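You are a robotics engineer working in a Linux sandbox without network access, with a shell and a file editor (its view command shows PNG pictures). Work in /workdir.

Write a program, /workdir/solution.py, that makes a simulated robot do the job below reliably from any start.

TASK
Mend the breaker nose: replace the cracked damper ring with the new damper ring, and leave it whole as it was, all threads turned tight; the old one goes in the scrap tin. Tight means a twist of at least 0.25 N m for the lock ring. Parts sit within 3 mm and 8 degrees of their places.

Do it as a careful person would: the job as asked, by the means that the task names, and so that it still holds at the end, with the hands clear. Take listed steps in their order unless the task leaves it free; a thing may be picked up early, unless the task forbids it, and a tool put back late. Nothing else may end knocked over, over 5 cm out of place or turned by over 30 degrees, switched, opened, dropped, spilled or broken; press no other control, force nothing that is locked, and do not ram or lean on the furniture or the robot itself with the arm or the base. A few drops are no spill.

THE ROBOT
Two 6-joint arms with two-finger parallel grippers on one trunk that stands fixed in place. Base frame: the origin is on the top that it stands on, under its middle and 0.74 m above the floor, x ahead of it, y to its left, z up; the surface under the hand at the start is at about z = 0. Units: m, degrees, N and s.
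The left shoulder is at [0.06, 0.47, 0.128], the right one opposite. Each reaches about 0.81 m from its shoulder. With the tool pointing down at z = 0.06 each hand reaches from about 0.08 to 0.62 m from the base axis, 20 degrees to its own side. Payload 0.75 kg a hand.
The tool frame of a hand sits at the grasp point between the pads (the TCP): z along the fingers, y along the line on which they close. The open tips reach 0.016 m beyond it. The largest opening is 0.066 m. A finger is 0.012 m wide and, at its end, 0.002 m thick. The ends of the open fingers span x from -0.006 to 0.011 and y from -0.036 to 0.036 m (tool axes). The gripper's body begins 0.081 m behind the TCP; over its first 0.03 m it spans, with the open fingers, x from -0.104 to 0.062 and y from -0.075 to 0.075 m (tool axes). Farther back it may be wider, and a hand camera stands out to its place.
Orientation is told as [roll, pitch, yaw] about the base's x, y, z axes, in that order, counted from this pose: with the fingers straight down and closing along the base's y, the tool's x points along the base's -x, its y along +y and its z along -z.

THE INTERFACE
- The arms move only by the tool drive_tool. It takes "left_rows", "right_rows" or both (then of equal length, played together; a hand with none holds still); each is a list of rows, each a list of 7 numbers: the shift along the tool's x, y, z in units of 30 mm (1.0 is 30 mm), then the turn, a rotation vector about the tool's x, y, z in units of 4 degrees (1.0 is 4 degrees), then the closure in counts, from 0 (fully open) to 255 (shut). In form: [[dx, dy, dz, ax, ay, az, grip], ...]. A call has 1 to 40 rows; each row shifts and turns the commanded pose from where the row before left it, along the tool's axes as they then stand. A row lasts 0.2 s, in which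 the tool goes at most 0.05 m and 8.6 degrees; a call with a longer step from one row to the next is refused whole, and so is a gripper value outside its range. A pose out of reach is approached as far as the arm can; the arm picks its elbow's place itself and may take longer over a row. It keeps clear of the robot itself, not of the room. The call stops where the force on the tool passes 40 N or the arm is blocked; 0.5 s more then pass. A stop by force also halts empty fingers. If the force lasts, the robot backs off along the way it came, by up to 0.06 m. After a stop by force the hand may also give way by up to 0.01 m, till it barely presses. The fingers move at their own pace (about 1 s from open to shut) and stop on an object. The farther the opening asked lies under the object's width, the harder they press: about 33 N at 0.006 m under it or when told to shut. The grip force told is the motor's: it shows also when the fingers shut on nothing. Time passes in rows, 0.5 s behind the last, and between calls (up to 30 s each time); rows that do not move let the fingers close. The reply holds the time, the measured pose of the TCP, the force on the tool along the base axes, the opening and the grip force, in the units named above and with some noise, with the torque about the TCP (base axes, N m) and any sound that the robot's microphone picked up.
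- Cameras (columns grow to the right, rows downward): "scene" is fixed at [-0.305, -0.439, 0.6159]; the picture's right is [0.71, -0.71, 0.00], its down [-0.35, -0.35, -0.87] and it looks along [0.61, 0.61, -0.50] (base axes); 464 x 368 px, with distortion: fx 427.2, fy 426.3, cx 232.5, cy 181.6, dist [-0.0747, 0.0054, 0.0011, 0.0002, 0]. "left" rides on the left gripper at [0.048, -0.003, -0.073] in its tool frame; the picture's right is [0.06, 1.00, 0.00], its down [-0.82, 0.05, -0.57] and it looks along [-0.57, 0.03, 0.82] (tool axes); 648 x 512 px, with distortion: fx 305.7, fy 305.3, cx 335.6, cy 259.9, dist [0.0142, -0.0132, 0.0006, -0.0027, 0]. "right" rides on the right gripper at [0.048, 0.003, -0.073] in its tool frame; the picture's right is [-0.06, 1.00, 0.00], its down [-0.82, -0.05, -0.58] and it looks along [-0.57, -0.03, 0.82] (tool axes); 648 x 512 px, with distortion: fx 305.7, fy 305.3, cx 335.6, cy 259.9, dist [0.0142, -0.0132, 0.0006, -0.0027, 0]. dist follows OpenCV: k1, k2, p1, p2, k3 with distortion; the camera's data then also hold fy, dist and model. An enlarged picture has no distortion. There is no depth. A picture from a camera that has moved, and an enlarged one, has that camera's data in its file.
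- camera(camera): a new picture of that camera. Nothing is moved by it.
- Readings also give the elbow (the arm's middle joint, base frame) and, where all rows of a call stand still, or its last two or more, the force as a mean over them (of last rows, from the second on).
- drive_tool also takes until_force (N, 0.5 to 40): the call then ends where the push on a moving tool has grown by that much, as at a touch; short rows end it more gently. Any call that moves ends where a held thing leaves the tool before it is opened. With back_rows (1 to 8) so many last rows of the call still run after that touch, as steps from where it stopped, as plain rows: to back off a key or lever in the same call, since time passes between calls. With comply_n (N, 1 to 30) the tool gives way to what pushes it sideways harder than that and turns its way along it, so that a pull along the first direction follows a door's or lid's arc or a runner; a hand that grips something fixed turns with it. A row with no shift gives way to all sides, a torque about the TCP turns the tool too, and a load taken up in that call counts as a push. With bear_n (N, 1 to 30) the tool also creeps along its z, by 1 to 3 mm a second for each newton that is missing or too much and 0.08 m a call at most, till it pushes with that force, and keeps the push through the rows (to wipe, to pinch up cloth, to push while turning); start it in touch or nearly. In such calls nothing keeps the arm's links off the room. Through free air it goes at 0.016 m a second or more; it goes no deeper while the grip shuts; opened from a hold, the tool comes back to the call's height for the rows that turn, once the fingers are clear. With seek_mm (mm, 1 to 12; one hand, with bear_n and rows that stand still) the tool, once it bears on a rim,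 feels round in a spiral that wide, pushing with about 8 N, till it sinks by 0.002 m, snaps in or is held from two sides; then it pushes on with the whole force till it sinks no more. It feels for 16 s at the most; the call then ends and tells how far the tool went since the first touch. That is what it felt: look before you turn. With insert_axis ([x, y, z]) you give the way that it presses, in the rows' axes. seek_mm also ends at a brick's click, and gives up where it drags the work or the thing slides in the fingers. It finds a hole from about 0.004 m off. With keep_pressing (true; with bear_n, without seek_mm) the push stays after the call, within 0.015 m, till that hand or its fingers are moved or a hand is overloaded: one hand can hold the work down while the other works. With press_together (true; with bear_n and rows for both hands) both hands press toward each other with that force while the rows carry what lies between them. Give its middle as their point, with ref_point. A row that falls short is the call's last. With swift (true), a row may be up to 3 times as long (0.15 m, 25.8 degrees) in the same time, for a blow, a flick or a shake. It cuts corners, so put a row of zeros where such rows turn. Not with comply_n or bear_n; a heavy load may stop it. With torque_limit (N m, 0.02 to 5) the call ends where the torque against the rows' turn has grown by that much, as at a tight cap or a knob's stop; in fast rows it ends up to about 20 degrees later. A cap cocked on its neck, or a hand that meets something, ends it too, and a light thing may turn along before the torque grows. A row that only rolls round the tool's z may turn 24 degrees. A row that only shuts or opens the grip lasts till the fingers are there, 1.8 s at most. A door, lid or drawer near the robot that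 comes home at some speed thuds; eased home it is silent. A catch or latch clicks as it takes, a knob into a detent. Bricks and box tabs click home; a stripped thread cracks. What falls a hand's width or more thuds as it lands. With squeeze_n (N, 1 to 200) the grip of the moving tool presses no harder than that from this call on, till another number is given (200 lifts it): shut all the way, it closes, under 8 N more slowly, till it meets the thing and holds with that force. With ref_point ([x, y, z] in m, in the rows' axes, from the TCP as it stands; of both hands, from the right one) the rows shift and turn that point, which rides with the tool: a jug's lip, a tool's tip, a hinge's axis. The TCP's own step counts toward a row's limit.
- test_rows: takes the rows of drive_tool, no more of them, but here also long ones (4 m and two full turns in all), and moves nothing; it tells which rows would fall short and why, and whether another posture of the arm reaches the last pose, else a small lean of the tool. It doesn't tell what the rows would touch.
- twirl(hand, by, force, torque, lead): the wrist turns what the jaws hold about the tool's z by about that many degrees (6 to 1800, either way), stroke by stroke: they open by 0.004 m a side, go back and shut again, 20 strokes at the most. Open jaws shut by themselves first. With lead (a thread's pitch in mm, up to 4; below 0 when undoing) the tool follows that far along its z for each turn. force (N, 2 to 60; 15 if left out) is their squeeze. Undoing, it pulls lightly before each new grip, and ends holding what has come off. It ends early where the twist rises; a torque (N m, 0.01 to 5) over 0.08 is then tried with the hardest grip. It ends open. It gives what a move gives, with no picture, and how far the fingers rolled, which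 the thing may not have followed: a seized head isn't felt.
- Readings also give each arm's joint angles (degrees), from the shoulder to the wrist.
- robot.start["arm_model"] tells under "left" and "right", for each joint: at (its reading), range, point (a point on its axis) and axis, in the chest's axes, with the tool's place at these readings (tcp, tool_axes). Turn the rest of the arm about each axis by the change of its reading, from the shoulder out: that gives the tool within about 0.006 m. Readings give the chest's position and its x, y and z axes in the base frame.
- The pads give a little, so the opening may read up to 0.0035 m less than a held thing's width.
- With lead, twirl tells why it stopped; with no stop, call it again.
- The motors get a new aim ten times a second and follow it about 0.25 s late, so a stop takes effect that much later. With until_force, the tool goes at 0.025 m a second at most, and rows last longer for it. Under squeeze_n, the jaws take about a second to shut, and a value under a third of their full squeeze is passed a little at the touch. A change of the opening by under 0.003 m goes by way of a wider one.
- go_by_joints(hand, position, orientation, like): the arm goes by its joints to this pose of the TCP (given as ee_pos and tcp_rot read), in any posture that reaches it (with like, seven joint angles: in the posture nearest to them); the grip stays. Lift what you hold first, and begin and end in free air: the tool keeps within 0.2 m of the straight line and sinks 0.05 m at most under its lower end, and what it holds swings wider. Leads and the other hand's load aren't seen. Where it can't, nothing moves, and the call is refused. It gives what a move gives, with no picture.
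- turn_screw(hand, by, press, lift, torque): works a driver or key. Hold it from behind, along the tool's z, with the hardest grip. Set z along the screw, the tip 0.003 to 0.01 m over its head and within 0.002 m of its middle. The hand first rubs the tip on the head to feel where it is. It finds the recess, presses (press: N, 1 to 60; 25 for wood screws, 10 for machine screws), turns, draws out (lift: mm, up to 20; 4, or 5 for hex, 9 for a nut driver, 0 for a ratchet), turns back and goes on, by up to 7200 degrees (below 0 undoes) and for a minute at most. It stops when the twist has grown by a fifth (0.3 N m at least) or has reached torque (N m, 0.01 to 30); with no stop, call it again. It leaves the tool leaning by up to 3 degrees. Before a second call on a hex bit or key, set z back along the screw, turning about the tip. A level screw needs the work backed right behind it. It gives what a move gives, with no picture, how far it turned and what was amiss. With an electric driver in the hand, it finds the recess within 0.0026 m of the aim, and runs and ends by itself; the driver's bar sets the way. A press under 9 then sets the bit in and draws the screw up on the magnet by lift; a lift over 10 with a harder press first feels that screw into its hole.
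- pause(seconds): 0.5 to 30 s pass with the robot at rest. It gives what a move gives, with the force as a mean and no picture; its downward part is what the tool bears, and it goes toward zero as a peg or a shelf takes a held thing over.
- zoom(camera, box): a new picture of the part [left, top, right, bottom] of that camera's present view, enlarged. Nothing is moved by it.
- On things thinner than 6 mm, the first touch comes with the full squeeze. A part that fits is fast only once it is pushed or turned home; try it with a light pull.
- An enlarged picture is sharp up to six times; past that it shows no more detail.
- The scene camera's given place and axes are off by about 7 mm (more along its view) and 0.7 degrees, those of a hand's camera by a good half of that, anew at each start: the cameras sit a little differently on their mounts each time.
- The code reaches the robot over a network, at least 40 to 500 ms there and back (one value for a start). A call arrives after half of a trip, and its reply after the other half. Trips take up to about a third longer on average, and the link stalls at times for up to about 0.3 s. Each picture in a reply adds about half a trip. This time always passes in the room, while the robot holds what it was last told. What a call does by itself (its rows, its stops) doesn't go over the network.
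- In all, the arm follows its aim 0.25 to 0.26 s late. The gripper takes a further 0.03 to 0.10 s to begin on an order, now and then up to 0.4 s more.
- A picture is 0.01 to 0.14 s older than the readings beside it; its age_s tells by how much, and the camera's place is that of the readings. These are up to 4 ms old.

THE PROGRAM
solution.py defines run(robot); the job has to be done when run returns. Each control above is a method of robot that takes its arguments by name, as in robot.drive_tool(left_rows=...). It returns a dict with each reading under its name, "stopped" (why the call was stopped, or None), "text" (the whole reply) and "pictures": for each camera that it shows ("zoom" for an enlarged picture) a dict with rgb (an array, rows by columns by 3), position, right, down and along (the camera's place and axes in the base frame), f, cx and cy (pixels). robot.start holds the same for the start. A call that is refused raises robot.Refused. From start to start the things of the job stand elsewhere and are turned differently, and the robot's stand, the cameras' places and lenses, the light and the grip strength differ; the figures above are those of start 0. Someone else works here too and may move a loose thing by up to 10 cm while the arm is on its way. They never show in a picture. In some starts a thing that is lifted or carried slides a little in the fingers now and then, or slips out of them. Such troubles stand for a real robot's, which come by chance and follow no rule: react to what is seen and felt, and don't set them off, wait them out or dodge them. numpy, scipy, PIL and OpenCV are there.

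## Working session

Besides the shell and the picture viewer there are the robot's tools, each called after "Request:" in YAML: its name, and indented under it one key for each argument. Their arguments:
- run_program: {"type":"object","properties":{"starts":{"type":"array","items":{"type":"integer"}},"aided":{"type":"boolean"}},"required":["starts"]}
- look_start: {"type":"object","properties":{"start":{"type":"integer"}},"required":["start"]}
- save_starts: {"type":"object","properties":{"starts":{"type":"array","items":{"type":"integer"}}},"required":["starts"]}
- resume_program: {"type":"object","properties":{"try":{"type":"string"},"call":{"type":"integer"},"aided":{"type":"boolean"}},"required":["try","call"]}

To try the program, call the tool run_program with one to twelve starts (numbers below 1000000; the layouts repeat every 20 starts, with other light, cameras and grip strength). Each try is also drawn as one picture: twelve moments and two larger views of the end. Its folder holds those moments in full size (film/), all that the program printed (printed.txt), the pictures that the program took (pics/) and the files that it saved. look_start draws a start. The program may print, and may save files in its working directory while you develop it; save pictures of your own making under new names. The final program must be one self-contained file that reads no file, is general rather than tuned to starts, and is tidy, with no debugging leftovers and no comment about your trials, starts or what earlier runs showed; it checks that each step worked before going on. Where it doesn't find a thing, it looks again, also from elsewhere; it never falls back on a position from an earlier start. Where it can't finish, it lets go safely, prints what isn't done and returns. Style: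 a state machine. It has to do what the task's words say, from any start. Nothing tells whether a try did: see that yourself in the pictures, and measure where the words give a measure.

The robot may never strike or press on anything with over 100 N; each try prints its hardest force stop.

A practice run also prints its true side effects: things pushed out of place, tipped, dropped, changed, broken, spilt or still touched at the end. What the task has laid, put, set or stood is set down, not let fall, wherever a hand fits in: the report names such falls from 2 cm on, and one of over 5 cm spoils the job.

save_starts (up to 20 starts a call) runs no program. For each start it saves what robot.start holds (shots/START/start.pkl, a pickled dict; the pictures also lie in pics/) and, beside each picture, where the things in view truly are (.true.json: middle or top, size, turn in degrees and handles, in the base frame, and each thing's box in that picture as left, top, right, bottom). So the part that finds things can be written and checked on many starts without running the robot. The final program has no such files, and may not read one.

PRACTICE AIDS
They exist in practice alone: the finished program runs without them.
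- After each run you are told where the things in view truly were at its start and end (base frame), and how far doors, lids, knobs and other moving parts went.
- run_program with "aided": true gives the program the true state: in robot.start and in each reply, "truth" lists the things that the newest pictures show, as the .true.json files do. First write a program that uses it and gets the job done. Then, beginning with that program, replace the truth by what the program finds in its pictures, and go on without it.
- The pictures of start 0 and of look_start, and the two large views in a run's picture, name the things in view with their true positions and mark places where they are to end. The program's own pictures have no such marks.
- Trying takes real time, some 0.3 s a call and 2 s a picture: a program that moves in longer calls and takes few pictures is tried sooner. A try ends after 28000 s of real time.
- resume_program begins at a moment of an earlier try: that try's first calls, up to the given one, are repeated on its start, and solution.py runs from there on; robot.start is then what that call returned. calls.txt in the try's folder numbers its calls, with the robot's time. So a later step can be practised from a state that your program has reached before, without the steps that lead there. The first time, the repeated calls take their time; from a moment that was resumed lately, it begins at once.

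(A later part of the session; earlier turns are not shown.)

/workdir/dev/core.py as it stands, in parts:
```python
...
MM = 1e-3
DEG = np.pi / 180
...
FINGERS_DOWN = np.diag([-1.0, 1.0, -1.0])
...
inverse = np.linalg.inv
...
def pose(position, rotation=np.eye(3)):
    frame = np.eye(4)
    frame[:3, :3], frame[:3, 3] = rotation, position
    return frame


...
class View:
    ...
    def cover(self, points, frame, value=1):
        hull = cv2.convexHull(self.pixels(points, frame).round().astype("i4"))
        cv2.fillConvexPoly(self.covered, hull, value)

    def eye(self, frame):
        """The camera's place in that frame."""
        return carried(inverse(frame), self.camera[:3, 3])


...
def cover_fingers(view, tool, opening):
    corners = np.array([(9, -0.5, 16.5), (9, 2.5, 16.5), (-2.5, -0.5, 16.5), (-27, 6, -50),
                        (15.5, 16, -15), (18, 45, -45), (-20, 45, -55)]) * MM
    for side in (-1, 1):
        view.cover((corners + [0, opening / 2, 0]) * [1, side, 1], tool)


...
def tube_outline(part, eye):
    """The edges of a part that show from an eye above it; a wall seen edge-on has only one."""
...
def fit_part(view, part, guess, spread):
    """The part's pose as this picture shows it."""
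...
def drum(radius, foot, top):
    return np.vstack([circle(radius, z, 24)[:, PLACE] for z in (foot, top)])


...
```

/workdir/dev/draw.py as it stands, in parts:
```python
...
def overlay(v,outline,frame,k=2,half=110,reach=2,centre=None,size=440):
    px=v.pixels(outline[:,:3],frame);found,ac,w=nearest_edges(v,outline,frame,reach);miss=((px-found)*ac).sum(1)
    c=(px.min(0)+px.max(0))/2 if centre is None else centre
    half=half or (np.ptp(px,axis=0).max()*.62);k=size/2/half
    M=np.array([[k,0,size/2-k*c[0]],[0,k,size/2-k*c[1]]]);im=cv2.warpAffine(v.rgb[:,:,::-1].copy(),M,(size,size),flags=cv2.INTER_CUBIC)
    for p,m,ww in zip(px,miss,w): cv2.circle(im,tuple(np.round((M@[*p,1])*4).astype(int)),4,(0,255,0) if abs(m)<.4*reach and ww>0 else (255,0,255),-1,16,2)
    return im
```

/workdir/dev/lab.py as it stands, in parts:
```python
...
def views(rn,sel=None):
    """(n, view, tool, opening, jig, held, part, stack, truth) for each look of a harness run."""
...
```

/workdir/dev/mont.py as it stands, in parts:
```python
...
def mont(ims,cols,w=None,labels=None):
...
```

```bash
cd /workdir; cat > dev/ln.sh <<'EOF'
#!/bin/sh
sed -n "$2p" /workdir/runs/$1/log.txt | sed "s/'stops so far: [0-9]*, the hardest at [0-9]* N',*//" | sed 's/  */ /g; s/\[ /[/g; s/ \]/]/g; s/\/move//; s/take_off\///; s/put_down\///; s/straddle\///;s/_run_code\///;s/regrip_lock\///;s/\. / /g' | cut -c1-${W:-190}
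EOF
chmod +x dev/ln.sh; dev/ln.sh 017_start38 385,440; echo ------; dev/ln.sh 017_start26 500,550; echo -----; dev/ln.sh 017_start36 350,400
```

```text
216 r slide_on/let_go/grip 2 [2.1 4.8 101.8] [0 0.3] j6 -1 w 65.5 g 0 [3 8 4.] 0.03 foot [0.6 0.6 87.9] 
217 r slide_on/glide 11 [0.3 1.2 174.9] [-0.1 0.1] j6 -1 w 65.5 g 0 [4 12 7.] 0.03 
== 217 INSPECT sleeve t 401 real 389
218 look
 jig 0.98 198 [0 -0.3 -0.2]
 spindle sleeve 88.0
== 218 CHOOSE sleeve t 401 real 391
== 218 PICK_UP lock t 401 real 391
219 r pick_up/travel 13 [-90 -84.3 179.7] [0.3 0.9] j6 -131 w 52.5 g 0 [-2 -6 -1.] 0.01 
220 look
 find lock [-90.8 -80.5 -0.5]
221 r pick_up 7 [-93.9 -82.6 45.4] [0.1 -0.5] j6 -130 w 52.5 g 0 [0 1 -5.] -0.04 
222 look
 find lock [-90.3 -81.8 -0.6]
223 r settle 4 [-91.8 -81.9 45.4] [0.2 -0.2] j6 -130 w 52.5 g 0 [2 11 1.] -0.08 
224 r glide 8 [-91.2 -85.4 1.4] [0 -0.4] j6 -130 w 52.5 g 0 [-2 -3 -6.] -0.06 
225 r settle 4 [-91.1 -81.7 3.9] [-0.1 0.1] j6 -131 w 52.5 g 0 [1 6 -3.] -0.01 
226 r pick_up/pinch/grip 2 [-89.8 -82.1 3.8] [0.2 0.1] j6 -130 w 36.6 g 33 [3 10 0.] 0.0 
227 r pick_up/glide 8 [-90.6 -82 53.7] [0.3 0.9] j6 -131 w 24.7 g 0 [-0 -2 -1.] 0.02 foot [-91.1 -81.7 49.3] ['stopped in row 8 (right hand): the held thing left the tool; the commanded pose
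 T lock [-87 -83 0.] tilt 0 yaw 171.0
PICK_UP: the right arm was stopped: stopped in row 8 (right hand): the held thing left the tool; the commanded pose is now the measured one
!! lock e held thing left the tool; the commanded pose is now the measured one
== 227 RECOVER lock t 417 real 402
228 r recover/let_go/grip 2 [-90.7 -81.9 53.7] [0.2 0.9] j6 -131 w 52.5 g 0 [-0 -2 -0.] 0.02 foot [-91.2 -81.5 49.3] 
229 r recover/glide 16 [-90.7 -84.3 181.1] [0.4 2.5] j6 -131 w 52.5 g 0 [0 -4 3.] 0.01 
230 r seen_on_spindle/travel 13 [2.6 0 166.2] [-0.7 -0.5] j6 -1 w 52.5 g 0 [9 21 6.] -0.05 
231 look
 jig 0.98 202 [-0.1 0.2 0.2]
 spindle lock None
== 231 CHOOSE lock t 425 real 408
== 231 SEARCH lock t 425 real 408
232 r search/travel 4 [1.7 0.8 169.1] [-1.2 -0.6] j6 -1 w 52.5 g 0 [2 6 -1.] -0.01 
233 look
 find lock None
 find lock None
234 r search/travel 10 [-65.5 -160.9 295.9] [0.3 1.5] j6 -1 w 52.5 g 0 [-2 -2 1.] 0.0 
235 look
 find lock [-88.3 -81 -0.2]
== 235 CHOOSE lock t 430 real 414
== 235 PICK_UP lock t 430 real 415
236 r pick_up/travel 15 [-88.7 -84.8 170.4] [-0.1 -0.1] j6 -141 w 52.5 g 0 [1 1 -4.] 0.0 
237 look
 find lock [-91.4 -79.5 -0.6]
238 r pick_up 7 [-90.9 -80.9 42.9] [-0.2 -0.1] j6 -140 w 52.5 g 0 [1 7 -4.] 0.05 
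239 look
 find lock [-90.8 -80.5 -0.6]
240 r glide 8 [-92.1 -84.4 0.5] [-0.4 -0.3] j6 -140 w 52.5 g 0 [0 2 -6.] 0.04 
241 r settle 4 [-91.8 -82.2 2.1] [-0.1 -0.1] j6 -140 w 52.5 g 0 [0 -0 -4.] 0.01 
242 r pick_up/pinch/grip 2 [-91.8 -82.1 2.4] [-0.1 -0.1] j6 -140 w 36.9 g 33 [-1 -1 0.] -0.02 
243 r pick_up/glide 8 [-91.4 -80.6 55.2] [0.1 1.2] j6 -140 w 36.9 g 33 [1 4 3.] 0.04 foot [-90.3 -79 52.3] 
 T lock [-87 -81 53.] tilt 1 yaw 171.0
== 243 SLIDE_ON lock t 444 real 425
244 r slide_on/travel 20 [0.7 -1.5 174.5] [-0.5 0.] j6 -1 w 36.9 g 33 [5 16 6.] -0.07 foot [0.7 -3.3 171.5] 
 T lock [-1 -4 172.] tilt 1 yaw 23.0
245 look
 part lock 0.90 104 tool [3.6 -0.1 18.5] [0.1 0.] world [-0.8 -3.6 172.1] True
------
282 r draw_off/glide 5 [-1.1 0.3 134.] [-0.4 -1.1] j6 3 w 36.5 g 33 [-3 -6 -7.] -0.02 foot [0.2 -0.7 130.4] 
283 r draw_off/glide 12 [-0.7 2 173.] [-0.2 -0.8] j6 3 w 36.5 g 33 [9 16 6.] 0.06 foot [0.6 1 169.4] 
 T lock [0 2 164.] tilt 0 yaw 27.0
284 look
 part lock 0.39 46 tool [1.9 -1.1 21.7] [-1.3 0.4] world [0.5 -0.3 167.2] True
 jig 0.98 176 [0.7 1 0.1]
285 r slide_on/settle 4 [-1.7 0.7 163.9] [0.1 0.2] j6 2 w 36.5 g 33 [2 3 0.] 0.0 foot [-0.3 -0.2 160.3] 
 T lock [-1 0 155.] tilt 1 yaw 28.0
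286 r slide_on/settle 4 [-1.7 0.6 163.9] [0.1 0.2] j6 2 w 36.5 g 32 [0 2 1.] 0.01 foot [-0.3 -0.3 160.3] 
287 r slide_on/settle 4 [-1.7 -0.1 164.7] [0 0.1] j6 3 w 36.5 g 32 [2 6 3.] -0.01 foot [-0.2 -1 161.1] 
288 r press/glide 6 [-2.6 -1.8 153.] [-0.3 -0.6] j6 3 w 36.5 g 33 [-8 -16 -10.] -0.01 foot [-1.3 -2.7 149.4] 
 T lock [-2 -2 144.] tilt 1 yaw 28.0
289 r press/glide 6 [-2.3 -1.3 142.3] [-0.2 -0.4] j6 3 w 36.5 g 33 [8 17 6.] 0.0 foot [-0.9 -2.3 138.7] 
 T lock [-1 -1 133.] tilt 1 yaw 28.0
290 r press/glide 6 [-1.1 -0.2 134.7] [-0 -0.1] j6 2 w 36.5 g 33 [3 6 3.] -0.01 foot [0.3 -1.1 131.1] 
 T lock [0 0 126.] tilt 2 yaw 28.0
291 r press/glide 6 [-1.4 0.2 134.] [0.2 0.7] j6 2 w 36.5 g 33 [2 5 8.] 0.02 foot [0 -0.6 130.4] 
 T lock [0 0 125.] tilt 0 yaw 28.0
292 r press/glide 6 [-1.4 0.2 133.9] [0.2 0.7] j6 2 w 36.5 g 33 [2 9 11.] -0.03 foot [0 -0.6 130.3] 
293 r draw_off/glide 5 [-1.2 0.1 134.] [-0.5 -1.1] j6 2 w 36.5 g 33 [11 22 6.] 0.05 foot [0.2 -0.9 130.5] 
294 r draw_off/glide 12 [-1.5 -0 148.3] [-0.5 -1.1] j6 2 w 24.8 g 0 [4 9 5.] 0.05 foot [-0.1 -1 144.8] ['stopped in row 4 (right hand): the held thing left the tool; the commanded pose is no
SLIDE_ON: the right arm was stopped: stopped in row 4 (right hand): the held thing left the tool; the commanded pose is now the measured one
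!! lock e held thing left the tool; the commanded pose is now the measured one
== 294 RECOVER lock t 576 real 578
295 r recover/let_go/grip 2 [-1.6 -0.2 148.] [-0.5 -1.1] j6 2 w 52.6 g 0 [3 5 4.] 0.02 foot [-0.2 -1.2 144.5] 
296 r recover/glide 6 [-2.5 -2.5 168.5] [-1.1 -1.5] j6 2 w 52.6 g 0 [4 8 0.] -0.05 
297 r seen_on_spindle/travel 4 [-2.2 -2.8 177.6] [-0.4 0.2] j6 2 w 52.6 g 0 [-8 -16 -9.] 0.01 
298 look
 jig 0.98 210 [-0.1 0 -0.1]
 spindle lock 124.8
== 298 TAKE_OFF lock t 581 real 582
299 look
 jig 0.98 211 [0 -0 -0.1]
300 r settle 5 [-1.2 -0.2 168.7] [-0.8 -0.7] j6 2 w 52.6 g 0 [12 26 8.] 0.03 
301 r settle 4 [-0.1 0.1 172.1] [-0.4 -0.4] j6 2 w 52.6 g 0 [11 24 9.] 0.01 
302 r glide 9 [-0.8 -1 134.4] [-0.1 0.4] j6 2 w 52.6 g 0 [-9 -16 -6.] -0.01 
303 r settle 5 [-0.1 -0.3 125.1] [-0.4 -0.3] j6 2 w 52.6 g 0 [10 22 5.] 0.01 
304 r settle 4 [-0.9 -0.7 125.9] [-0.3 -0.5] j6 2 w 52.6 g 0 [0 3 -3.] 0.0 
305 r settle 4 [-0.4 0.3 127.] [-0.2 -0.1] j6 2 w 52.6 g 0 [9 18 4.] 0.04 
306 r settle 4 [0.2 -0 128.] [-0.1 -0.2] j6 2 w 52.6 g 0 [3 7 -1.] 0.0 
307 r take_hold/pinch/grip 2 [-0.9 0.4 128.1] [-0.2 -0.1] j6 2 w 36.6 g 33 [3 7 0.] -0.03 
308 r glide 8 [-0.2 -0.3 143.2] [-0.2 -0.1] j6 2 w 36.6 g 33 [-6 -13 -9.] -0.03 
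 T lock [1 -1 141.] tilt 0 yaw 28.0
309 r draw_off/glide 10 [-0.8 -0.5 171.1] [-0.4 -0.3] j6 2 w 36.6 g 33 [13 26 9.] 0.02 foot [0.1 -0.9 168.5] 
 T lock [0 -1 168.] tilt 0 yaw 28.0
== 309 SLIDE_ON lock t 600 real 594
310 look
 part lock 0.86 101 tool [-0.1 -0.2 19.2] [0 0.2] world [0.1 -0.6 168.6] True
 jig 0.98 179 [0.8 0.9 0.4]
311 r slide_on/settle 5 [-0.8 -1 161.1] [-0.5 -0.6] j6 2 w 36.6 g 33 [-4 -10 -10.] 0.0 foot [-0.6 -1 157.9] 
 T lock [0 -1 158.] tilt 1 yaw 28.0
-----
 spindle new 65.4
== 204 CHOOSE new t 384 real 381
== 204 PICK_UP collar t 384 real 382
205 l pick_up/travel 8 [-76.8 145.4 175.8] [0.5 -0.6] j6 1 w 56.0 g 0 [-1 1 -2.] 0.01 
206 look
 find collar [-77.2 145.6 -0.4]
207 l pick_up 7 [-76.2 143.7 47.5] [0.2 0.] j6 1 w 56.0 g 0 [0 0 -4.] 0.01 
208 look
 find collar [-76.9 145.4 -0.2]
209 l glide 9 [-77.7 144.5 3.6] [0.2 0.] j6 2 w 56.0 g 0 [-2 4 -4.] 0.01 
210 l settle 4 [-77.5 143.8 2.] [0.6 -0.4] j6 2 w 56.0 g 0 [0 3 -5.] 0.01 
211 l settle 4 [-77.3 143.6 2.3] [0.4 -0.7] j6 1 w 56.0 g 0 [2 -5 -3.] 0.02 
212 l settle 4 [-76 144.6 2.1] [0.1 0.1] j6 1 w 56.0 g 0 [4 -6 -2.] 0.0 
213 l pick_up/pinch/grip 2 [-76 144.5 2.2] [0.1 -0.] j6 1 w 40.9 g 31 [3 -4 1.] 0.0 
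214 l pick_up/glide 8 [-76.1 142.2 51.5] [0.4 -0.6] j6 1 w 25.1 g 0 [4 -7 4.] -0.04 foot [-77 143.1 49.] 
 T collar [-78 143 0.] tilt 0 yaw -84.0
== 214 SLIDE_ON collar t 400 real 393
215 l slide_on/travel 13 [-76.4 143.2 52.] [0.3 -0.4] j6 1 w 25.1 g 0 [-0 -0 1.] -0.01 foot [-77.3 144 49.5] ['stopped in row 1 (left hand): the held thing left the tool; the commanded pose 
SLIDE_ON: the left arm was stopped: stopped in row 1 (left hand): the held thing left the tool; the commanded pose is now the measured one
!! collar e held thing left the tool; the commanded pose is now the measured one
== 215 RECOVER collar t 401 real 394
216 l recover/let_go/grip 2 [-76.1 142.7 52.] [0.3 -0.6] j6 1 w 55.8 g 0 [-0 -2 2.] -0.05 foot [-77 143.6 49.5] 
217 l recover/glide 16 [-75 143 180.] [0.5 -1.4] j6 0 w 55.8 g 0 [2 -7 6.] 0.02 
218 l seen_on_spindle/travel 8 [0.3 -0.1 175.] [-0.1 0.2] j6 0 w 55.8 g 0 [5 -10 5.] 0.03 
219 look
 jig 0.96 228 [0 -0.3 0.2]
 spindle collar None
== 219 CHOOSE collar t 408 real 399
== 219 SEARCH collar t 408 real 399
220 look
 find collar None
 find collar None
221 l search/travel 9 [-106.9 128 294.2] [-0.1 -0.3] j6 1 w 55.8 g 0 [-2 6 -4.] 0.01 
222 look
 find collar None
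 find collar None
223 l search/travel 9 [-14.8 179.4 290.1] [0.1 -0.4] j6 20 w 55.8 g 0 [3 -3 -1.] 0.07 
224 look
 find collar None
 find collar None
225 l search/travel 11 [-148.8 108.9 290.8] [0.3 0.1] j6 75 w 55.8 g 0 [-0 -3 -0.] 0.07 
226 look
 find collar [-80.6 144.2 -0.3]
== 226 CHOOSE collar t 417 real 408
== 226 PICK_UP collar t 417 real 409
227 l pick_up/travel 11 [-78.6 146.8 180.] [0.2 -1.] j6 0 w 55.8 g 0 [1 -1 1.] 0.0 
228 look
 find collar [-79.3 142.8 -0.4]
229 l pick_up 7 [-77.1 145.8 51.6] [0.1 -0.] j6 1 w 55.8 g 0 [-2 3 -5.] -0.07 
230 look
 find collar [-78.9 142.2 -0.6]
```

```bash
cd /workdir; dev/ln.sh 017_start26 385,500
```

```text
== 218 CHOOSE sleeve t 442 real 465
== 218 PICK_UP lock t 442 real 466
219 r pick_up/travel 13 [-104.8 -53.5 177.] [0.3 0.7] j6 -128 w 52.7 g 0 [-0 2 3.] 0.01 
220 look
 find lock [-101.2 -52.3 -0.7]
221 r pick_up 7 [-101.4 -51.9 43.6] [-0.1 -0.6] j6 -128 w 52.7 g 0 [1 2 -4.] -0.05 
222 look
 find lock [-102.1 -53.7 -0.2]
223 r settle 4 [-102.1 -52.6 46.9] [0.5 0.6] j6 -128 w 52.7 g 0 [-0 2 2.] -0.02 
224 r glide 9 [-101.4 -57.7 1.] [0.1 -0.6] j6 -128 w 52.7 g 0 [-1 1 -2.] 0.08 
225 r settle 4 [-101.4 -55.2 2.7] [0.1 -0.2] j6 -128 w 52.7 g 0 [-0 4 -1.] 0.07 
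226 r settle 4 [-102.3 -54.6 3.6] [0 -0.2] j6 -128 w 52.7 g 0 [1 7 1.] -0.01 
227 r pick_up/pinch/grip 2 [-101.7 -55.3 3.4] [0.1 -0.3] j6 -128 w 36.6 g 33 [-1 -1 -0.] 0.01 
228 r pick_up/glide 8 [-102.4 -55.6 48.5] [0.1 0.1] j6 -128 w 36.6 g 33 [1 4 0.] -0.01 foot [-102.9 -54 45.] 
 T lock [-105 -48 45.] tilt 0 yaw 165.0
== 228 SLIDE_ON lock t 459 real 477
229 r slide_on/travel 19 [1.2 1.5 173.2] [-0.5 -0.6] j6 2 w 36.5 g 33 [4 9 1.] 0.01 foot [2.6 0.5 169.6] 
 T lock [2 1 166.] tilt 2 yaw 27.0
230 look
 part lock 0.45 53 tool [0.6 -0.8 21.8] [-2.3 0.4] world [2.4 0.4 167.4] True
 jig 0.97 175 [0.5 1 0.1]
231 r slide_on/settle 4 [-1.3 0.6 162.5] [-0 -0.1] j6 3 w 36.5 g 32 [-4 -8 -6.] -0.03 foot [0.1 -0.3 158.9] 
 T lock [-1 1 155.] tilt 1 yaw 27.0
232 r press/glide 6 [-1.7 2.1 155.8] [-0.1 0.1] j6 2 w 36.5 g 33 [1 1 1.] 0.02 foot [-0.3 1.2 152.2] 
 T lock [0 2 149.] tilt 1 yaw 27.0
233 r press/glide 6 [-2.2 1.7 145.6] [-0.2 -0.1] j6 2 w 36.5 g 33 [4 8 3.] 0.03 foot [-0.8 0.8 142.] 
 T lock [-1 2 138.] tilt 1 yaw 27.0
234 r press/glide 6 [-1.1 0.3 136.6] [0 -0.2] j6 2 w 36.5 g 33 [-0 -1 -0.] -0.02 foot [0.3 -0.6 133.1] 
 T lock [0 1 129.] tilt 1 yaw 27.0
235 r press/glide 6 [-1.3 -0.1 132.3] [0 0.] j6 2 w 36.5 g 33 [-4 -9 1.] 0.0 foot [0.1 -1 128.7] 
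 T lock [0 0 125.] tilt 0 yaw 27.0
236 r press/glide 5 [-1.3 -0 132.3] [0.1 0.1] j6 2 w 36.5 g 33 [5 10 15.] 0.0 foot [0.1 -0.9 128.7] 
237 r press/glide 5 [-1.3 -0 132.3] [0.1 0.1] j6 2 w 36.5 g 33 [-7 -20 -2.] 0.09 foot [0.1 -0.9 128.7] 
238 r draw_off/glide 6 [-1.1 0.2 136.3] [-0.6 -1.4] j6 3 w 36.5 g 33 [5 7 2.] 0.01 foot [0.2 -0.8 132.7] 
 T lock [0 1 129.] tilt 0 yaw 27.0
239 r draw_off/glide 12 [-2.1 0.5 177.3] [-0.1 -0.3] j6 3 w 36.5 g 33 [-5 -13 -7.] 0.04 foot [-0.7 -0.4 173.8] 
 T lock [-1 1 170.] tilt 1 yaw 27.0
240 look
 part lock 0.50 59 tool [0.2 -0.8 21.7] [-0.6 0.4] world [-1 0.2 171.5] True
 jig 0.97 180 [0.6 1.5 0.]
241 r slide_on/settle 4 [-1.6 2.2 163.4] [-0.2 -0.2] j6 2 w 36.5 g 33 [6 12 4.] 0.01 foot [-0.3 1.2 159.8] 
 T lock [-1 3 156.] tilt 1 yaw 27.0
242 r slide_on/settle 4 [-2 1.3 166.1] [-0.2 -0.4] j6 2 w 36.5 g 33 [0 3 2.] 0.0 foot [-0.6 0.3 162.6] 
 T lock [-1 2 159.] tilt 1 yaw 27.0
243 r slide_on/settle 4 [-1.4 0.5 163.6] [-0.2 -0.6] j6 2 w 36.5 g 33 [-10 -20 -10.] 0.01 foot [-0.1 -0.5 160.] 
 T lock [-1 1 156.] tilt 1 yaw 27.0
244 r press/glide 6 [-1.6 1.1 158.9] [-0 0.2] j6 2 w 36.5 g 33 [-10 -22 -9.] 0.0 foot [-0.2 0.1 155.3] 
 T lock [-1 2 151.] tilt 2 yaw 27.0
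245 r press/glide 6 [-1.4 1.7 152.2] [-0 0.1] j6 2 w 36.5 g 34 [-3 -3 -2.] 0.04 foot [0 0.7 148.6] 
 T lock [0 2 145.] tilt 2 yaw 27.0
246 r press/glide 6 [-1.7 0 139.9] [-0.1 -0.4] j6 2 w 36.5 g 33 [2 6 0.] 0.0 foot [-0.3 -0.9 136.4] 
 T lock [-1 0 133.] tilt 1 yaw 27.0
247 r press/glide 6 [-1.2 -0.2 132.4] [-0 -0.4] j6 2 w 36.5 g 33 [3 7 6.] 0.02 foot [0.2 -1.1 128.9] 
 T lock [0 0 125.] tilt 0 yaw 27.0
248 r press/glide 5 [-1.2 -0.1 132.4] [0.1 0.1] j6 2 w 36.5 g 33 [-2 -5 5.] 0.01 foot [0.2 -1 128.8] 
249 r press/glide 5 [-1.1 0.1 132.] [0.1 0.2] j6 2 w 36.5 g 33 [3 6 11.] 0.0 foot [0.3 -0.8 128.4] 
250 r draw_off/glide 6 [-1.1 0.4 134.3] [-0.5 -1.1] j6 2 w 36.5 g 33 [-7 -12 -10.] 0.02 foot [0.3 -0.6 130.8] 
 T lock [0 0 128.] tilt 0 yaw 27.0
251 r draw_off/glide 12 [-1.9 0.7 175.3] [-0.3 -0.9] j6 2 w 36.5 g 33 [-7 -15 -10.] 0.03 foot [-0.5 -0.3 171.7] 
 T lock [-1 1 165.] tilt 1 yaw 27.0
252 look
 part lock 0.41 49 tool [1.7 -1 23.4] [-2.4 0.4] world [-0.8 -1.3 168.] True
 jig 0.98 183 [1 1.4 -0.1]
253 r slide_on/settle 4 [-0.9 1.5 163.] [0 -0.2] j6 2 w 36.5 g 34 [7 15 6.] 0.05 foot [0.5 0.5 159.4] 
 T lock [0 1 153.] tilt 0 yaw 27.0
254 r slide_on/settle 4 [-0.7 0.9 166.7] [-0.3 -0.1] j6 2 w 36.5 g 33 [-4 -8 -3.] -0.01 foot [0.7 -0.1 163.1] 
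 T lock [0 1 157.] tilt 0 yaw 27.0
255 r press/glide 6 [-1.1 0.9 158.1] [0 0.2] j6 2 w 36.5 g 33 [-3 -7 -5.] 0.01 foot [0.3 -0 154.6] 
 T lock [0 1 148.] tilt 0 yaw 27.0
256 r press/glide 6 [-1.4 0 146.7] [-0.3 -0.5] j6 2 w 36.5 g 32 [-3 -2 -3.] -0.03 foot [-0 -0.9 143.2] 
 T lock [-1 0 136.] tilt 1 yaw 27.0
257 r press/glide 6 [-0.7 0.1 137.4] [-0.1 -0.] j6 2 w 36.5 g 33 [-0 2 -1.] -0.02 foot [0.7 -0.8 133.8] 
 T lock [0 0 127.] tilt 0 yaw 27.0
258 r press/glide 6 [-0.9 0.3 134.7] [0 0.5] j6 2 w 36.5 g 33 [-0 -1 5.] 0.01 foot [0.5 -0.6 131.1] 
 T lock [0 0 125.] tilt 0 yaw 27.0
259 r press/glide 6 [-0.8 0.3 134.6] [0.1 0.5] j6 2 w 36.5 g 33 [-5 -12 4.] 0.03 foot [0.6 -0.6 131.] 
260 r press/glide 6 [-0.8 0.5 134.2] [0.2 0.5] j6 2 w 36.5 g 33 [4 5 14.] 0.01 foot [0.6 -0.4 130.6] 
261 r draw_off/glide 5 [-1.2 0.3 134.4] [-0.5 -1.1] j6 2 w 36.5 g 33 [-5 -10 -10.] 0.04 foot [0.1 -0.7 130.8] 
262 r draw_off/glide 12 [-1 3 169.7] [-0.4 -0.7] j6 2 w 36.5 g 33 [11 24 9.] 0.01 foot [0.3 2.1 166.2] 
 T lock [0 3 161.] tilt 0 yaw 28.0
263 look
 part lock 0.33 39 tool [2 -1.2 21.8] [-1.6 0.4] world [-0.1 0.9 163.7] True
 jig 0.97 171 [0.2 1.2 0.1]
264 r slide_on/settle 4 [-5.4 1.6 165.3] [0.1 -0.] j6 3 w 36.5 g 33 [-6 -10 -5.] -0.02 foot [-3.9 0.7 161.7] 
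 T lock [-4 2 156.] tilt 1 yaw 28.0
265 r slide_on/settle 4 [-2.7 1.4 163.9] [-0.2 0.3] j6 2 w 36.5 g 33 [2 5 1.] -0.01 foot [-1.3 0.5 160.3] 
 T lock [-2 2 155.] tilt 1 yaw 28.0
266 r press/glide 6 [-2 -0.2 151.3] [-0 -0.4] j6 2 w 36.5 g 33 [-6 -14 -10.] 0.03 foot [-0.6 -1.1 147.7] 
 T lock [-1 0 142.] tilt 1 yaw 27.0
267 r press/glide 6 [-2.1 0.8 142.] [0 -0.] j6 3 w 36.5 g 33 [4 9 3.] 0.05 foot [-0.7 -0.1 138.4] 
 T lock [-1 1 133.] tilt 1 yaw 27.0
268 r press/glide 6 [-1 -0.1 134.1] [0.2 -0.2] j6 3 w 36.5 g 33 [3 7 5.] 0.0 foot [0.4 -1 130.5] 
 T lock [0 0 125.] tilt 0 yaw 27.0
269 r press/glide 6 [-1 0 134.] [0.5 0.8] j6 3 w 36.5 g 33 [2 4 10.] 0.04 foot [0.4 -0.9 130.4] 
270 r press/glide 6 [-1 0.1 133.9] [0.4 0.8] j6 3 w 36.5 g 32 [-0 -2 6.] 0.02 foot [0.4 -0.8 130.3] 
271 r draw_off/glide 5 [-1.3 -0.1 134.1] [-0.4 -1.1] j6 3 w 36.5 g 32 [-0 -2 -6.] 0.03 foot [0.1 -1.1 130.5] 
272 r draw_off/glide 12 [-1.2 1.6 172.] [-0.4 -1.1] j6 3 w 36.5 g 33 [-6 -13 -11.] 0.02 foot [0.2 0.6 168.4] 
 T lock [0 2 163.] tilt 0 yaw 27.0
273 look
 part lock 0.40 48 tool [1.4 -1 22.7] [-0.9 0.4] world [-0.2 -0.1 165.2] True
 jig 0.98 176 [0.5 0.4 -0.1]
274 r slide_on/settle 4 [-0.9 3.8 164.6] [0 0.2] j6 2 w 36.5 g 33 [6 12 6.] -0.01 foot [0.5 2.9 161.] 
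 T lock [0 4 155.] tilt 1 yaw 28.0
275 r slide_on/settle 4 [-1.6 2 166.5] [-0.1 -0.1] j6 3 w 36.5 g 33 [-10 -22 -10.] 0.06 foot [-0.2 1.1 163.] 
 T lock [-1 2 157.] tilt 1 yaw 27.0
276 r press/glide 6 [-1.3 2.5 157.] [-0 0.1] j6 3 w 36.5 g 33 [7 15 5.] -0.03 foot [0.1 1.6 153.4] 
 T lock [0 3 148.] tilt 1 yaw 27.0
277 r press/glide 6 [-1 2.3 145.4] [-0 -0.2] j6 3 w 36.5 g 33 [-2 -1 -3.] -0.03 foot [0.4 1.4 141.9] 
 T lock [0 2 136.] tilt 1 yaw 27.0
278 r press/glide 6 [-1 1.1 141.1] [0.2 0.3] j6 3 w 36.5 g 33 [-1 -2 3.] -0.05 foot [0.4 0.1 137.5] 
 T lock [0 1 132.] tilt 0 yaw 27.0
279 r press/glide 6 [-0.9 0.2 134.2] [-0 -0.4] j6 3 w 36.5 g 33 [-0 -2 3.] 0.02 foot [0.5 -0.7 130.6] 
 T lock [0 0 125.] tilt 0 yaw 27.0
280 r press/glide 6 [-0.9 0.4 134.1] [0.2 0.1] j6 3 w 36.5 g 33 [-3 -8 5.] 0.06 foot [0.5 -0.6 130.6] 
281 r press/glide 6 [-0.9 0.4 133.9] [0.2 0.4] j6 3 w 36.5 g 33 [-4 -11 1.] 0.01 foot [0.5 -0.5 130.3] 
282 r draw_off/glide 5 [-1.1 0.3 134.] [-0.4 -1.1] j6 3 w 36.5 g 33 [-3 -6 -7.] -0.02 foot [0.2 -0.7 130.4] 
```

```bash
cd /workdir; cat src/20_edges.py src/30_fingers.py; cat dev/draw.py dev/mont.py
```

```text
# ---------------------------------------------------------------- pictures and edge fitting

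RED, YELLOW, LIGHT = 0, 1, 2


def tints_of(rgb):
    """How much redder, yellower and lighter than the wooden table each pixel is."""
    red, green, blue = np.moveaxis(np.log(rgb + 8), -1, 0)
    tints = np.dstack([red - green, green - blue, (red + green + blue) / 3])
    warm = tints[(tints[..., RED] > 0.06) & (tints[..., YELLOW] > 0.18) & (tints[..., LIGHT] > 4.2)]
    return tints - np.median(warm, 0) if len(warm) else tints


class View:
    """A picture with its lens, the pose of its camera and the pixels that the hand covers."""

    def __init__(self, picture):
        self.rgb = picture["rgb"]
        self.smooth = cv2.GaussianBlur(self.rgb.astype("f4"), (0, 0), 0.8)
        self.tints = tints_of(self.smooth)
        self.size = np.array(self.rgb.shape[1::-1])
        self.focal = np.array([picture["f"], picture.get("fy", picture["f"])])
        self.centre = np.array([picture["cx"], picture["cy"]])
        self.distortion = picture.get("dist", np.zeros(5))
        axes = np.array([picture["right"], picture["down"], picture["along"]]).T
        self.camera = pose(picture["position"], Rotation.from_matrix(axes).as_matrix())
        self.covered = np.zeros(self.rgb.shape[:2], "u1")

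    def pixels(self, points, frame=np.eye(4)):
        """Where points, given in that frame, show in the picture."""
        seen = carried(inverse(self.camera) @ frame, points)
        depth = np.maximum(seen[..., 2], MM)
        x, y = seen[..., 0] / depth, seen[..., 1] / depth
        k1, k2, p1, p2, k3 = self.distortion
        r = np.minimum(x * x + y * y, 3)
        gain = 1 + r * (k1 + r * (k2 + r * k3))
        bent = [x * gain + 2 * p1 * x * y + p2 * (r + 2 * x * x),
                y * gain + 2 * p2 * x * y + p1 * (r + 2 * y * y)]
        return np.stack(bent, -1) * self.focal + self.centre

    def shows(self, pixels, margin=3):
        inside = np.clip(pixels, margin, self.size - 1 - margin)
        column, row = np.moveaxis(inside.round().astype(int), -1, 0)
        return (inside == pixels).all(-1) & (self.covered[row, column] == 0)

    def cover(self, points, frame, value=1):
        hull = cv2.convexHull(self.pixels(points, frame).round().astype("i4"))
        cv2.fillConvexPoly(self.covered, hull, value)

    def eye(self, frame):
        """The camera's place in that frame."""
        return carried(inverse(frame), self.camera[:3, 3])


def sample(image, pixels, how=cv2.INTER_LINEAR):
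    return cv2.remap(image, pixels.astype("f4"), None, how, borderMode=cv2.BORDER_REPLICATE)


# An outline is an array with a row for each of its points: the place, the direction of the edge,
# and how log red, green and blue change from the edge's left to its right (zeros: any way).
PLACE, ALONG, CHANGE = slice(0, 3), slice(3, 6), slice(6, 9)
ANY, BRIGHTER = (0, 0, 0), (1, 1, 1)
Fit = namedtuple("Fit", "frame share count information")


def hit_count(fit):
    return fit.count


def line(start, end, count, change=ANY, span=(0, 1)):
    start, way = np.array(start, float), np.subtract(end, start)
    places = start + way * np.linspace(*span, count)[:, None]
    return np.c_[places, np.tile([*way / norm(way), *change], (count, 1))]


def polygon(corners, z, trim, spacing, change=ANY):
    sides = []
    for start, end in zip(corners, np.roll(corners, -1, 0)):
        length = norm(end - start)
        count = max(5, int(length / spacing))
        sides.append(line([*start, z], [*end, z], count, change, (trim / length, 1 - trim / length)))
    return np.vstack(sides)


def rectangle(x_from, x_to, half_y, *rest):
    return polygon([(x_from, -half_y), (x_to, -half_y), (x_to, half_y), (x_from, half_y)], *rest)


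def circle(radius, z, count, change=ANY, x=0.0, y=0.0):
    angle = np.arange(count) * 2 * np.pi / count
    cos, sin, zero = np.cos(angle), np.sin(angle), np.zeros(count)
    return np.c_[x + radius * cos, y + radius * sin, zero + z, -sin, cos, zero,
                 np.tile(change, (count, 1))]


def facing(outline, eye):
    """Which points of a level, anticlockwise outline have their outer wall toward the eye."""
    return ((eye - outline[:, PLACE]) * np.cross(outline[:, ALONG], UP)).sum(1) > 0


def behind(points, eye, drums):
    """Which points the drums (radius, foot, top; round the z axis) hide from the eye."""
    hidden = np.zeros(len(points), bool)
    ray = eye - points
    nearest = -(points[:, :2] * ray[:, :2]).sum(1) / (ray[:, :2] ** 2).sum(1)
    for radius, foot, top in drums:
        limits = [np.clip((z - points[:, 2]) / ray[:, 2], 0, 1) for z in (foot, top)]
        closest = points[:, :2] + np.clip(nearest, *limits)[:, None] * ray[:, :2]
        hidden |= (top > points[:, 2] + MM / 2) & (norm(closest, axis=1) < radius)
    return hidden


def cross_directions(view, outline, frame):
    """An outline's pixels, and there the directions along and across it."""
    pixels = view.pixels(outline[:, PLACE], frame)
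    along = view.pixels(outline[:, PLACE] + 1e-4 * outline[:, ALONG], frame) - pixels
    along /= norm(along, axis=1)[:, None] + 1e-12
    return pixels, along, along[:, ::-1] * [-1, 1]


def nearest_edges(view, outline, frame, reach):
    """For each point, the best edge within reach (pixels): its pixel, normal and weight."""
    pixels, along, across = cross_directions(view, outline, frame)
    steps = np.arange(-reach - 2, reach + 2.01, 0.5)
    scan = pixels[:, None] + steps[:, None] * across[:, None]
    colours = np.mean([sample(view.smooth, scan + aside * along[:, None], cv2.INTER_CUBIC)
                       for aside in (-1.2, 0, 1.2)], 0)
    strength = norm(colours[:, 2:] - colours[:, :-2], axis=2)
    logs = np.log(np.maximum(colours, 0) + 10)
    agreement = np.einsum("nkc,nc->nk", logs[:, 2:] - logs[:, :-2], outline[:, CHANGE])
    score = np.where(outline[:, CHANGE].any(1)[:, None],
                     np.sqrt(100 * np.maximum(agreement, 0) * strength), strength)[:, 1:-1]
    before, here, after = strength[:, :-2], strength[:, 1:-1], strength[:, 2:]
    score = score * ((here >= before) & (here > after)) * np.exp(-0.5 * (steps[2:-2] / reach) ** 2)
    best = np.arange(len(pixels)), score.argmax(1)
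    fine = 0.25 * (before - after) / np.minimum(before - 2 * here + after, -1e-6)
    found = pixels + (steps[2:-2][best[1]] + np.clip(fine[best], -0.5, 0.5))[:, None] * across
    weight = np.minimum(1, score[best] / 12) * (score[best] > 2.5) * view.shows(found)
    return found, across, weight


def fit_outline(view, outline_at, guess, spread, reaches, pivot=None, start=None):
    """Moves a thing from its guessed pose till its outline lies on the picture's edges.

    outline_at(frame) gives the points that show at that pose; spread tells how far off
    the guess may be along and about each of its own axes.
    """
    def frame_at(x):
        return guess @ nudged(np.eye(4), x, pivot)

    def misses(x):
        return ((view.pixels(outline[:, PLACE], frame_at(x)) - found) * across).sum(1)

    x = np.zeros(6) if start is None else np.array(start, float)
    prior = np.diag(1 / np.square(spread))
    for reach in reaches:
        outline = outline_at(frame_at(x))
        outline = outline[view.shows(view.pixels(outline[:, PLACE], frame_at(x)))]
        if len(outline) < 12:
            return Fit(guess, 0.0, 0, 0 * prior)
        found, across, weight = nearest_edges(view, outline, frame_at(x), reach)
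        for scale in reach / np.array([2, 3, 4]):
            miss, slope = slopes(misses, x)
            trust = weight / (1 + (miss / scale) ** 2) ** 2 / scale ** 2
            information = slope.T @ (slope * trust[:, None])
            x = x - np.linalg.solve(information + prior, slope.T @ (miss * trust) + prior @ x)
    hits = (abs(misses(x)) < 0.4 * reaches[-1]) & (weight > 0)
    return Fit(frame_at(x), hits.mean(), hits.sum(), information)
# ---------------------------------------------------------------- the fingers in a hand's picture

def finger_outline(opening):
    edges = []
    for side in (-1, 1):
        outer_top, outer_tip, near_tip, far_tip, far_top = (
            (np.array(corner) * MM + [0, opening / 2, 0]) * [1, side, 1] for corner in
            [(14.32, 15.44, -15), (8.12, 1.94, 16), (8.12, -0.06, 16), (-1.74, -0.06, 16.1),
             (-25.92, 6.69, -50)])
        finger = np.vstack([line(outer_tip, outer_top, 20, BRIGHTER, (0.05, 0.9)),
                            line(far_tip, near_tip, 10, BRIGHTER, (0.15, 0.85)),
                            line(far_top, far_tip, 24, BRIGHTER, (0, 0.96))])
        finger[:, ALONG] *= -side
        edges.append(finger)
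    return np.vstack(edges)


def fit_fingers(view, tool, opening):
    """The tool's pose as the picture of its empty fingers shows it."""
    outline = finger_outline(opening)
    across = cross_directions(view, outline, tool)[2]
    light = cv2.GaussianBlur(np.clip(view.smooth.max(2), 45, 90), (0, 0), 3)
    shifts = np.mgrid[-7:8, -7:8, -7:8].reshape(3, -1).T * 2 * MM
    pixels = view.pixels(outline[:, PLACE] + shifts[:, None], tool)
    contrast = (sample(light, pixels + 4 * across) - sample(light, pixels - 4 * across)).mean(1)
    return fit_outline(view, lambda frame: outline, tool, [4 * MM] * 3 + [0.3 * DEG] * 3,
                       (12, 8, 5, 3, 2, 2), view.eye(tool), [*shifts[contrast.argmax()], 0, 0, 0])


def cover_fingers(view, tool, opening):
    corners = np.array([(9, -0.5, 16.5), (9, 2.5, 16.5), (-2.5, -0.5, 16.5), (-27, 6, -50),
                        (15.5, 16, -15), (18, 45, -45), (-20, 45, -55)]) * MM
    for side in (-1, 1):
        view.cover((corners + [0, opening / 2, 0]) * [1, side, 1], tool)
from core import *
def overlay(v,outline,frame,k=2,half=110,reach=2,centre=None,size=440):
    px=v.pixels(outline[:,:3],frame);found,ac,w=nearest_edges(v,outline,frame,reach);miss=((px-found)*ac).sum(1)
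    c=(px.min(0)+px.max(0))/2 if centre is None else centre
    half=half or (np.ptp(px,axis=0).max()*.62);k=size/2/half
    M=np.array([[k,0,size/2-k*c[0]],[0,k,size/2-k*c[1]]]);im=cv2.warpAffine(v.rgb[:,:,::-1].copy(),M,(size,size),flags=cv2.INTER_CUBIC)
    for p,m,ww in zip(px,miss,w): cv2.circle(im,tuple(np.round((M@[*p,1])*4).astype(int)),4,(0,255,0) if abs(m)<.4*reach and ww>0 else (255,0,255),-1,16,2)
    return im
import sys,cv2,numpy as np
def mont(ims,cols,w=None,labels=None):
    h0,w0=ims[0].shape[:2]
    w=w or w0; h=int(h0*w/w0)
    out=np.zeros((h*((len(ims)+cols-1)//cols),w*cols,3),np.uint8)
    for i,im in enumerate(ims):
        t=cv2.resize(im,(w,h),interpolation=cv2.INTER_AREA if w<im.shape[1] else cv2.INTER_CUBIC)
        if labels: cv2.putText(t,str(labels[i]),(4,16),0,0.55,(0,255,255),2)
        out[i//cols*h:i//cols*h+h,i%cols*w:i%cols*w+w]=t
    return out
if __name__=='__main__':
    out,cols,w=sys.argv[1:4]; fs=sys.argv[4:]
    cv2.imwrite(out,mont([cv2.imread(f) for f in fs],int(cols),int(w),['/'.join(f.replace('/pics','').replace('.png','').split('/')[-2:]) for f in fs]))
```

```bash
cd /workdir/dev; cat > t15.py <<'EOF'
from lab import *
ims=[]
for n,v,tool,op,jig,held,part,stack,T in views('017_start26',[230,252,273,310]):
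    v.cover(drum(part.radius+MM,0,part.height),tool@held,0)
    t=T[part.name];nose=np.array(T['dust cap']['centre'])
    f=fit_part(v,part,tool@held,[3*MM,.3*MM,2*MM,.2*DEG,3*DEG])
    print(n,f.share,(inverse(tool)@f.frame)[:3,3]/MM,held[:3,3]/MM,t['foot_top_z'],(tool@held)[2,3])
    ims.append(overlay(v,tube_outline(part,v.eye(f.frame)),f.frame,half=110))
    g=tool@held;g[2,3]=t['foot_top_z'][0]
    f=fit_part(v,part,g,[3*MM,.3*MM,.3*MM,.2*DEG,3*DEG])
    print(n,f.share,(inverse(tool)@f.frame)[:3,3]/MM)
    ims.append(overlay(v,tube_outline(part,v.eye(f.frame)),f.frame,half=110))
cv2.imwrite('../v/a.png',mont(ims,4,400))
EOF
python3 t15.py
```

```text
230 0.44537815126050423 [ 0.6 -0.8 21.8] [ 0.4 -1.6 19.6] [0.166, 0.179] 0.16953477767874622
230 0.6554621848739496 [-0.4 -0.5 23.1]
252 0.4083333333333333 [ 1.7 -1.  23.4] [ 0.4 -1.6 19.6] [0.165, 0.178] 0.1718299457851465
252 0.3697478991596639 [ 0.1 -1.1 26.3]
273 0.40336134453781514 [ 1.4 -1.  22.7] [ 0.4 -1.6 19.6] [0.163, 0.175] 0.16838948398480402
273 0.3644067796610169 [ 0.2 -1.  24.8]
310 0.8559322033898306 [-0.1 -0.2 19.2] [ 0.1 -1.  18.5] [0.169, 0.181] 0.16916957638102278
310 0.8050847457627118 [ 0.1 -0.1 18.9]
```

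View /workdir/v/a.png

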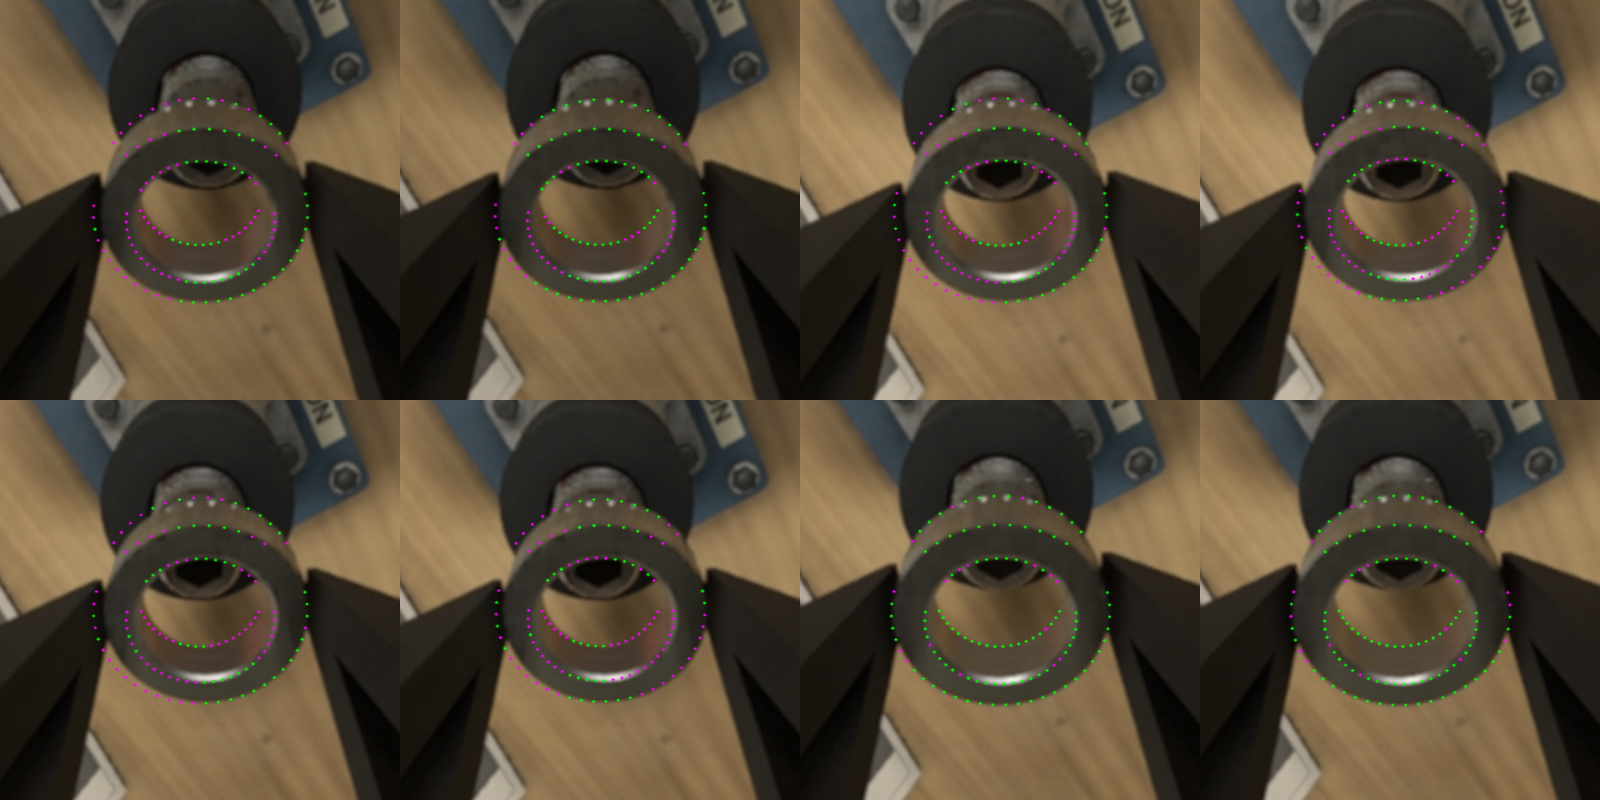

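```bash
cd /workdir/dev; cat > t15.py <<'EOF'
from lab import *
import sys
res={}
for rn in sys.argv[1:]:
  for n,v,tool,op,jig,held,part,stack,T in views(rn):
    if held is None: continue
    t=T[part.name];out=[]
    for mode in (0,1,2):
        H=held.copy()
        if mode: H=pose(H[:3,3]*[1,0,1],FINGERS_DOWN)
        v.covered[:]=0;cover_fingers(v,tool,op);v.cover(drum(part.radius+MM,0,part.height),tool@H,0)
        f=fit_part(v,part,tool@H,[3*MM,(.3,.3,.4)[mode]*MM,(2,2,3.3)[mode]*MM,.2*DEG,3*DEG])
        out+=[f.share,(f.frame[2,3]+part.height/2-t['centre'][2])/MM]
    res.setdefault(part.name,[]).append([*out,((tool@held)[2,3]+part.height/2-t['centre'][2])/MM])
    if min(out[2::2])<.6 or abs(out[5])>1.8: print(rn,n,part.name,np.round(res[part.name][-1],2).tolist())
np.set_printoptions(precision=2)
for k,r in res.items(): r=np.array(r);print(k,len(r),r.mean(0),r.std(0))
EOF
(python3 t15.py 017_start26 017_start20 017_start22 017_start24 017_start29 > /tmp/a.txt &  python3 t15.py 017_start30 017_start32 017_start36 017_start37 017_start38 > /tmp/b.txt; wait); cat /tmp/a.txt /tmp/b.txt
```

```text
dust cap 15 [0.76 0.45 0.83 0.18 0.82 0.18 0.44] [0.18 0.74 0.06 0.52 0.06 0.53 1.26]
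lock ring 21 [ 0.72  0.13  0.86 -0.47  0.86 -0.51  1.16] [0.22 1.23 0.04 0.38 0.04 0.4  2.22]
grip sleeve 15 [ 0.84 -0.04  0.84 -0.07  0.85 -0.07  0.33] [0.09 0.56 0.07 0.57 0.07 0.56 1.62]
thrust collar 16 [ 0.81 -0.32  0.86 -0.03  0.86 -0.03  0.04] [0.17 1.29 0.04 0.65 0.04 0.66 0.73]
cracked damper ring 10 [ 0.77 -0.32  0.78 -0.32  0.78 -0.33 -0.05] [0.1  0.77 0.06 0.77 0.07 0.78 0.99]
new damper ring 5 [ 0.91 -0.58  0.91 -0.57  0.91 -0.56 -1.01] [0.02 0.48 0.02 0.47 0.02 0.46 0.27]
dust cap 15 [0.75 0.16 0.79 0.29 0.78 0.28 0.79] [0.13 0.98 0.06 0.6  0.06 0.6  1.88]
lock ring 17 [ 0.81 -0.25  0.88 -0.62  0.88 -0.6  -0.35] [0.19 1.09 0.05 0.62 0.05 0.59 0.78]
grip sleeve 15 [ 0.8  -0.26  0.82 -0.28  0.82 -0.28 -0.13] [0.09 0.49 0.05 0.49 0.04 0.49 0.68]
thrust collar 15 [0.87 0.02 0.87 0.01 0.87 0.02 0.06] [0.03 0.6  0.03 0.61 0.04 0.6  0.89]
cracked damper ring 14 [0.79 0.05 0.79 0.07 0.79 0.07 0.29] [0.07 0.83 0.06 0.83 0.06 0.83 0.94]
new damper ring 7 [ 0.9  -0.79  0.9  -0.8   0.9  -0.8  -1.03] [0.04 0.4  0.04 0.4  0.04 0.4  0.34]
```

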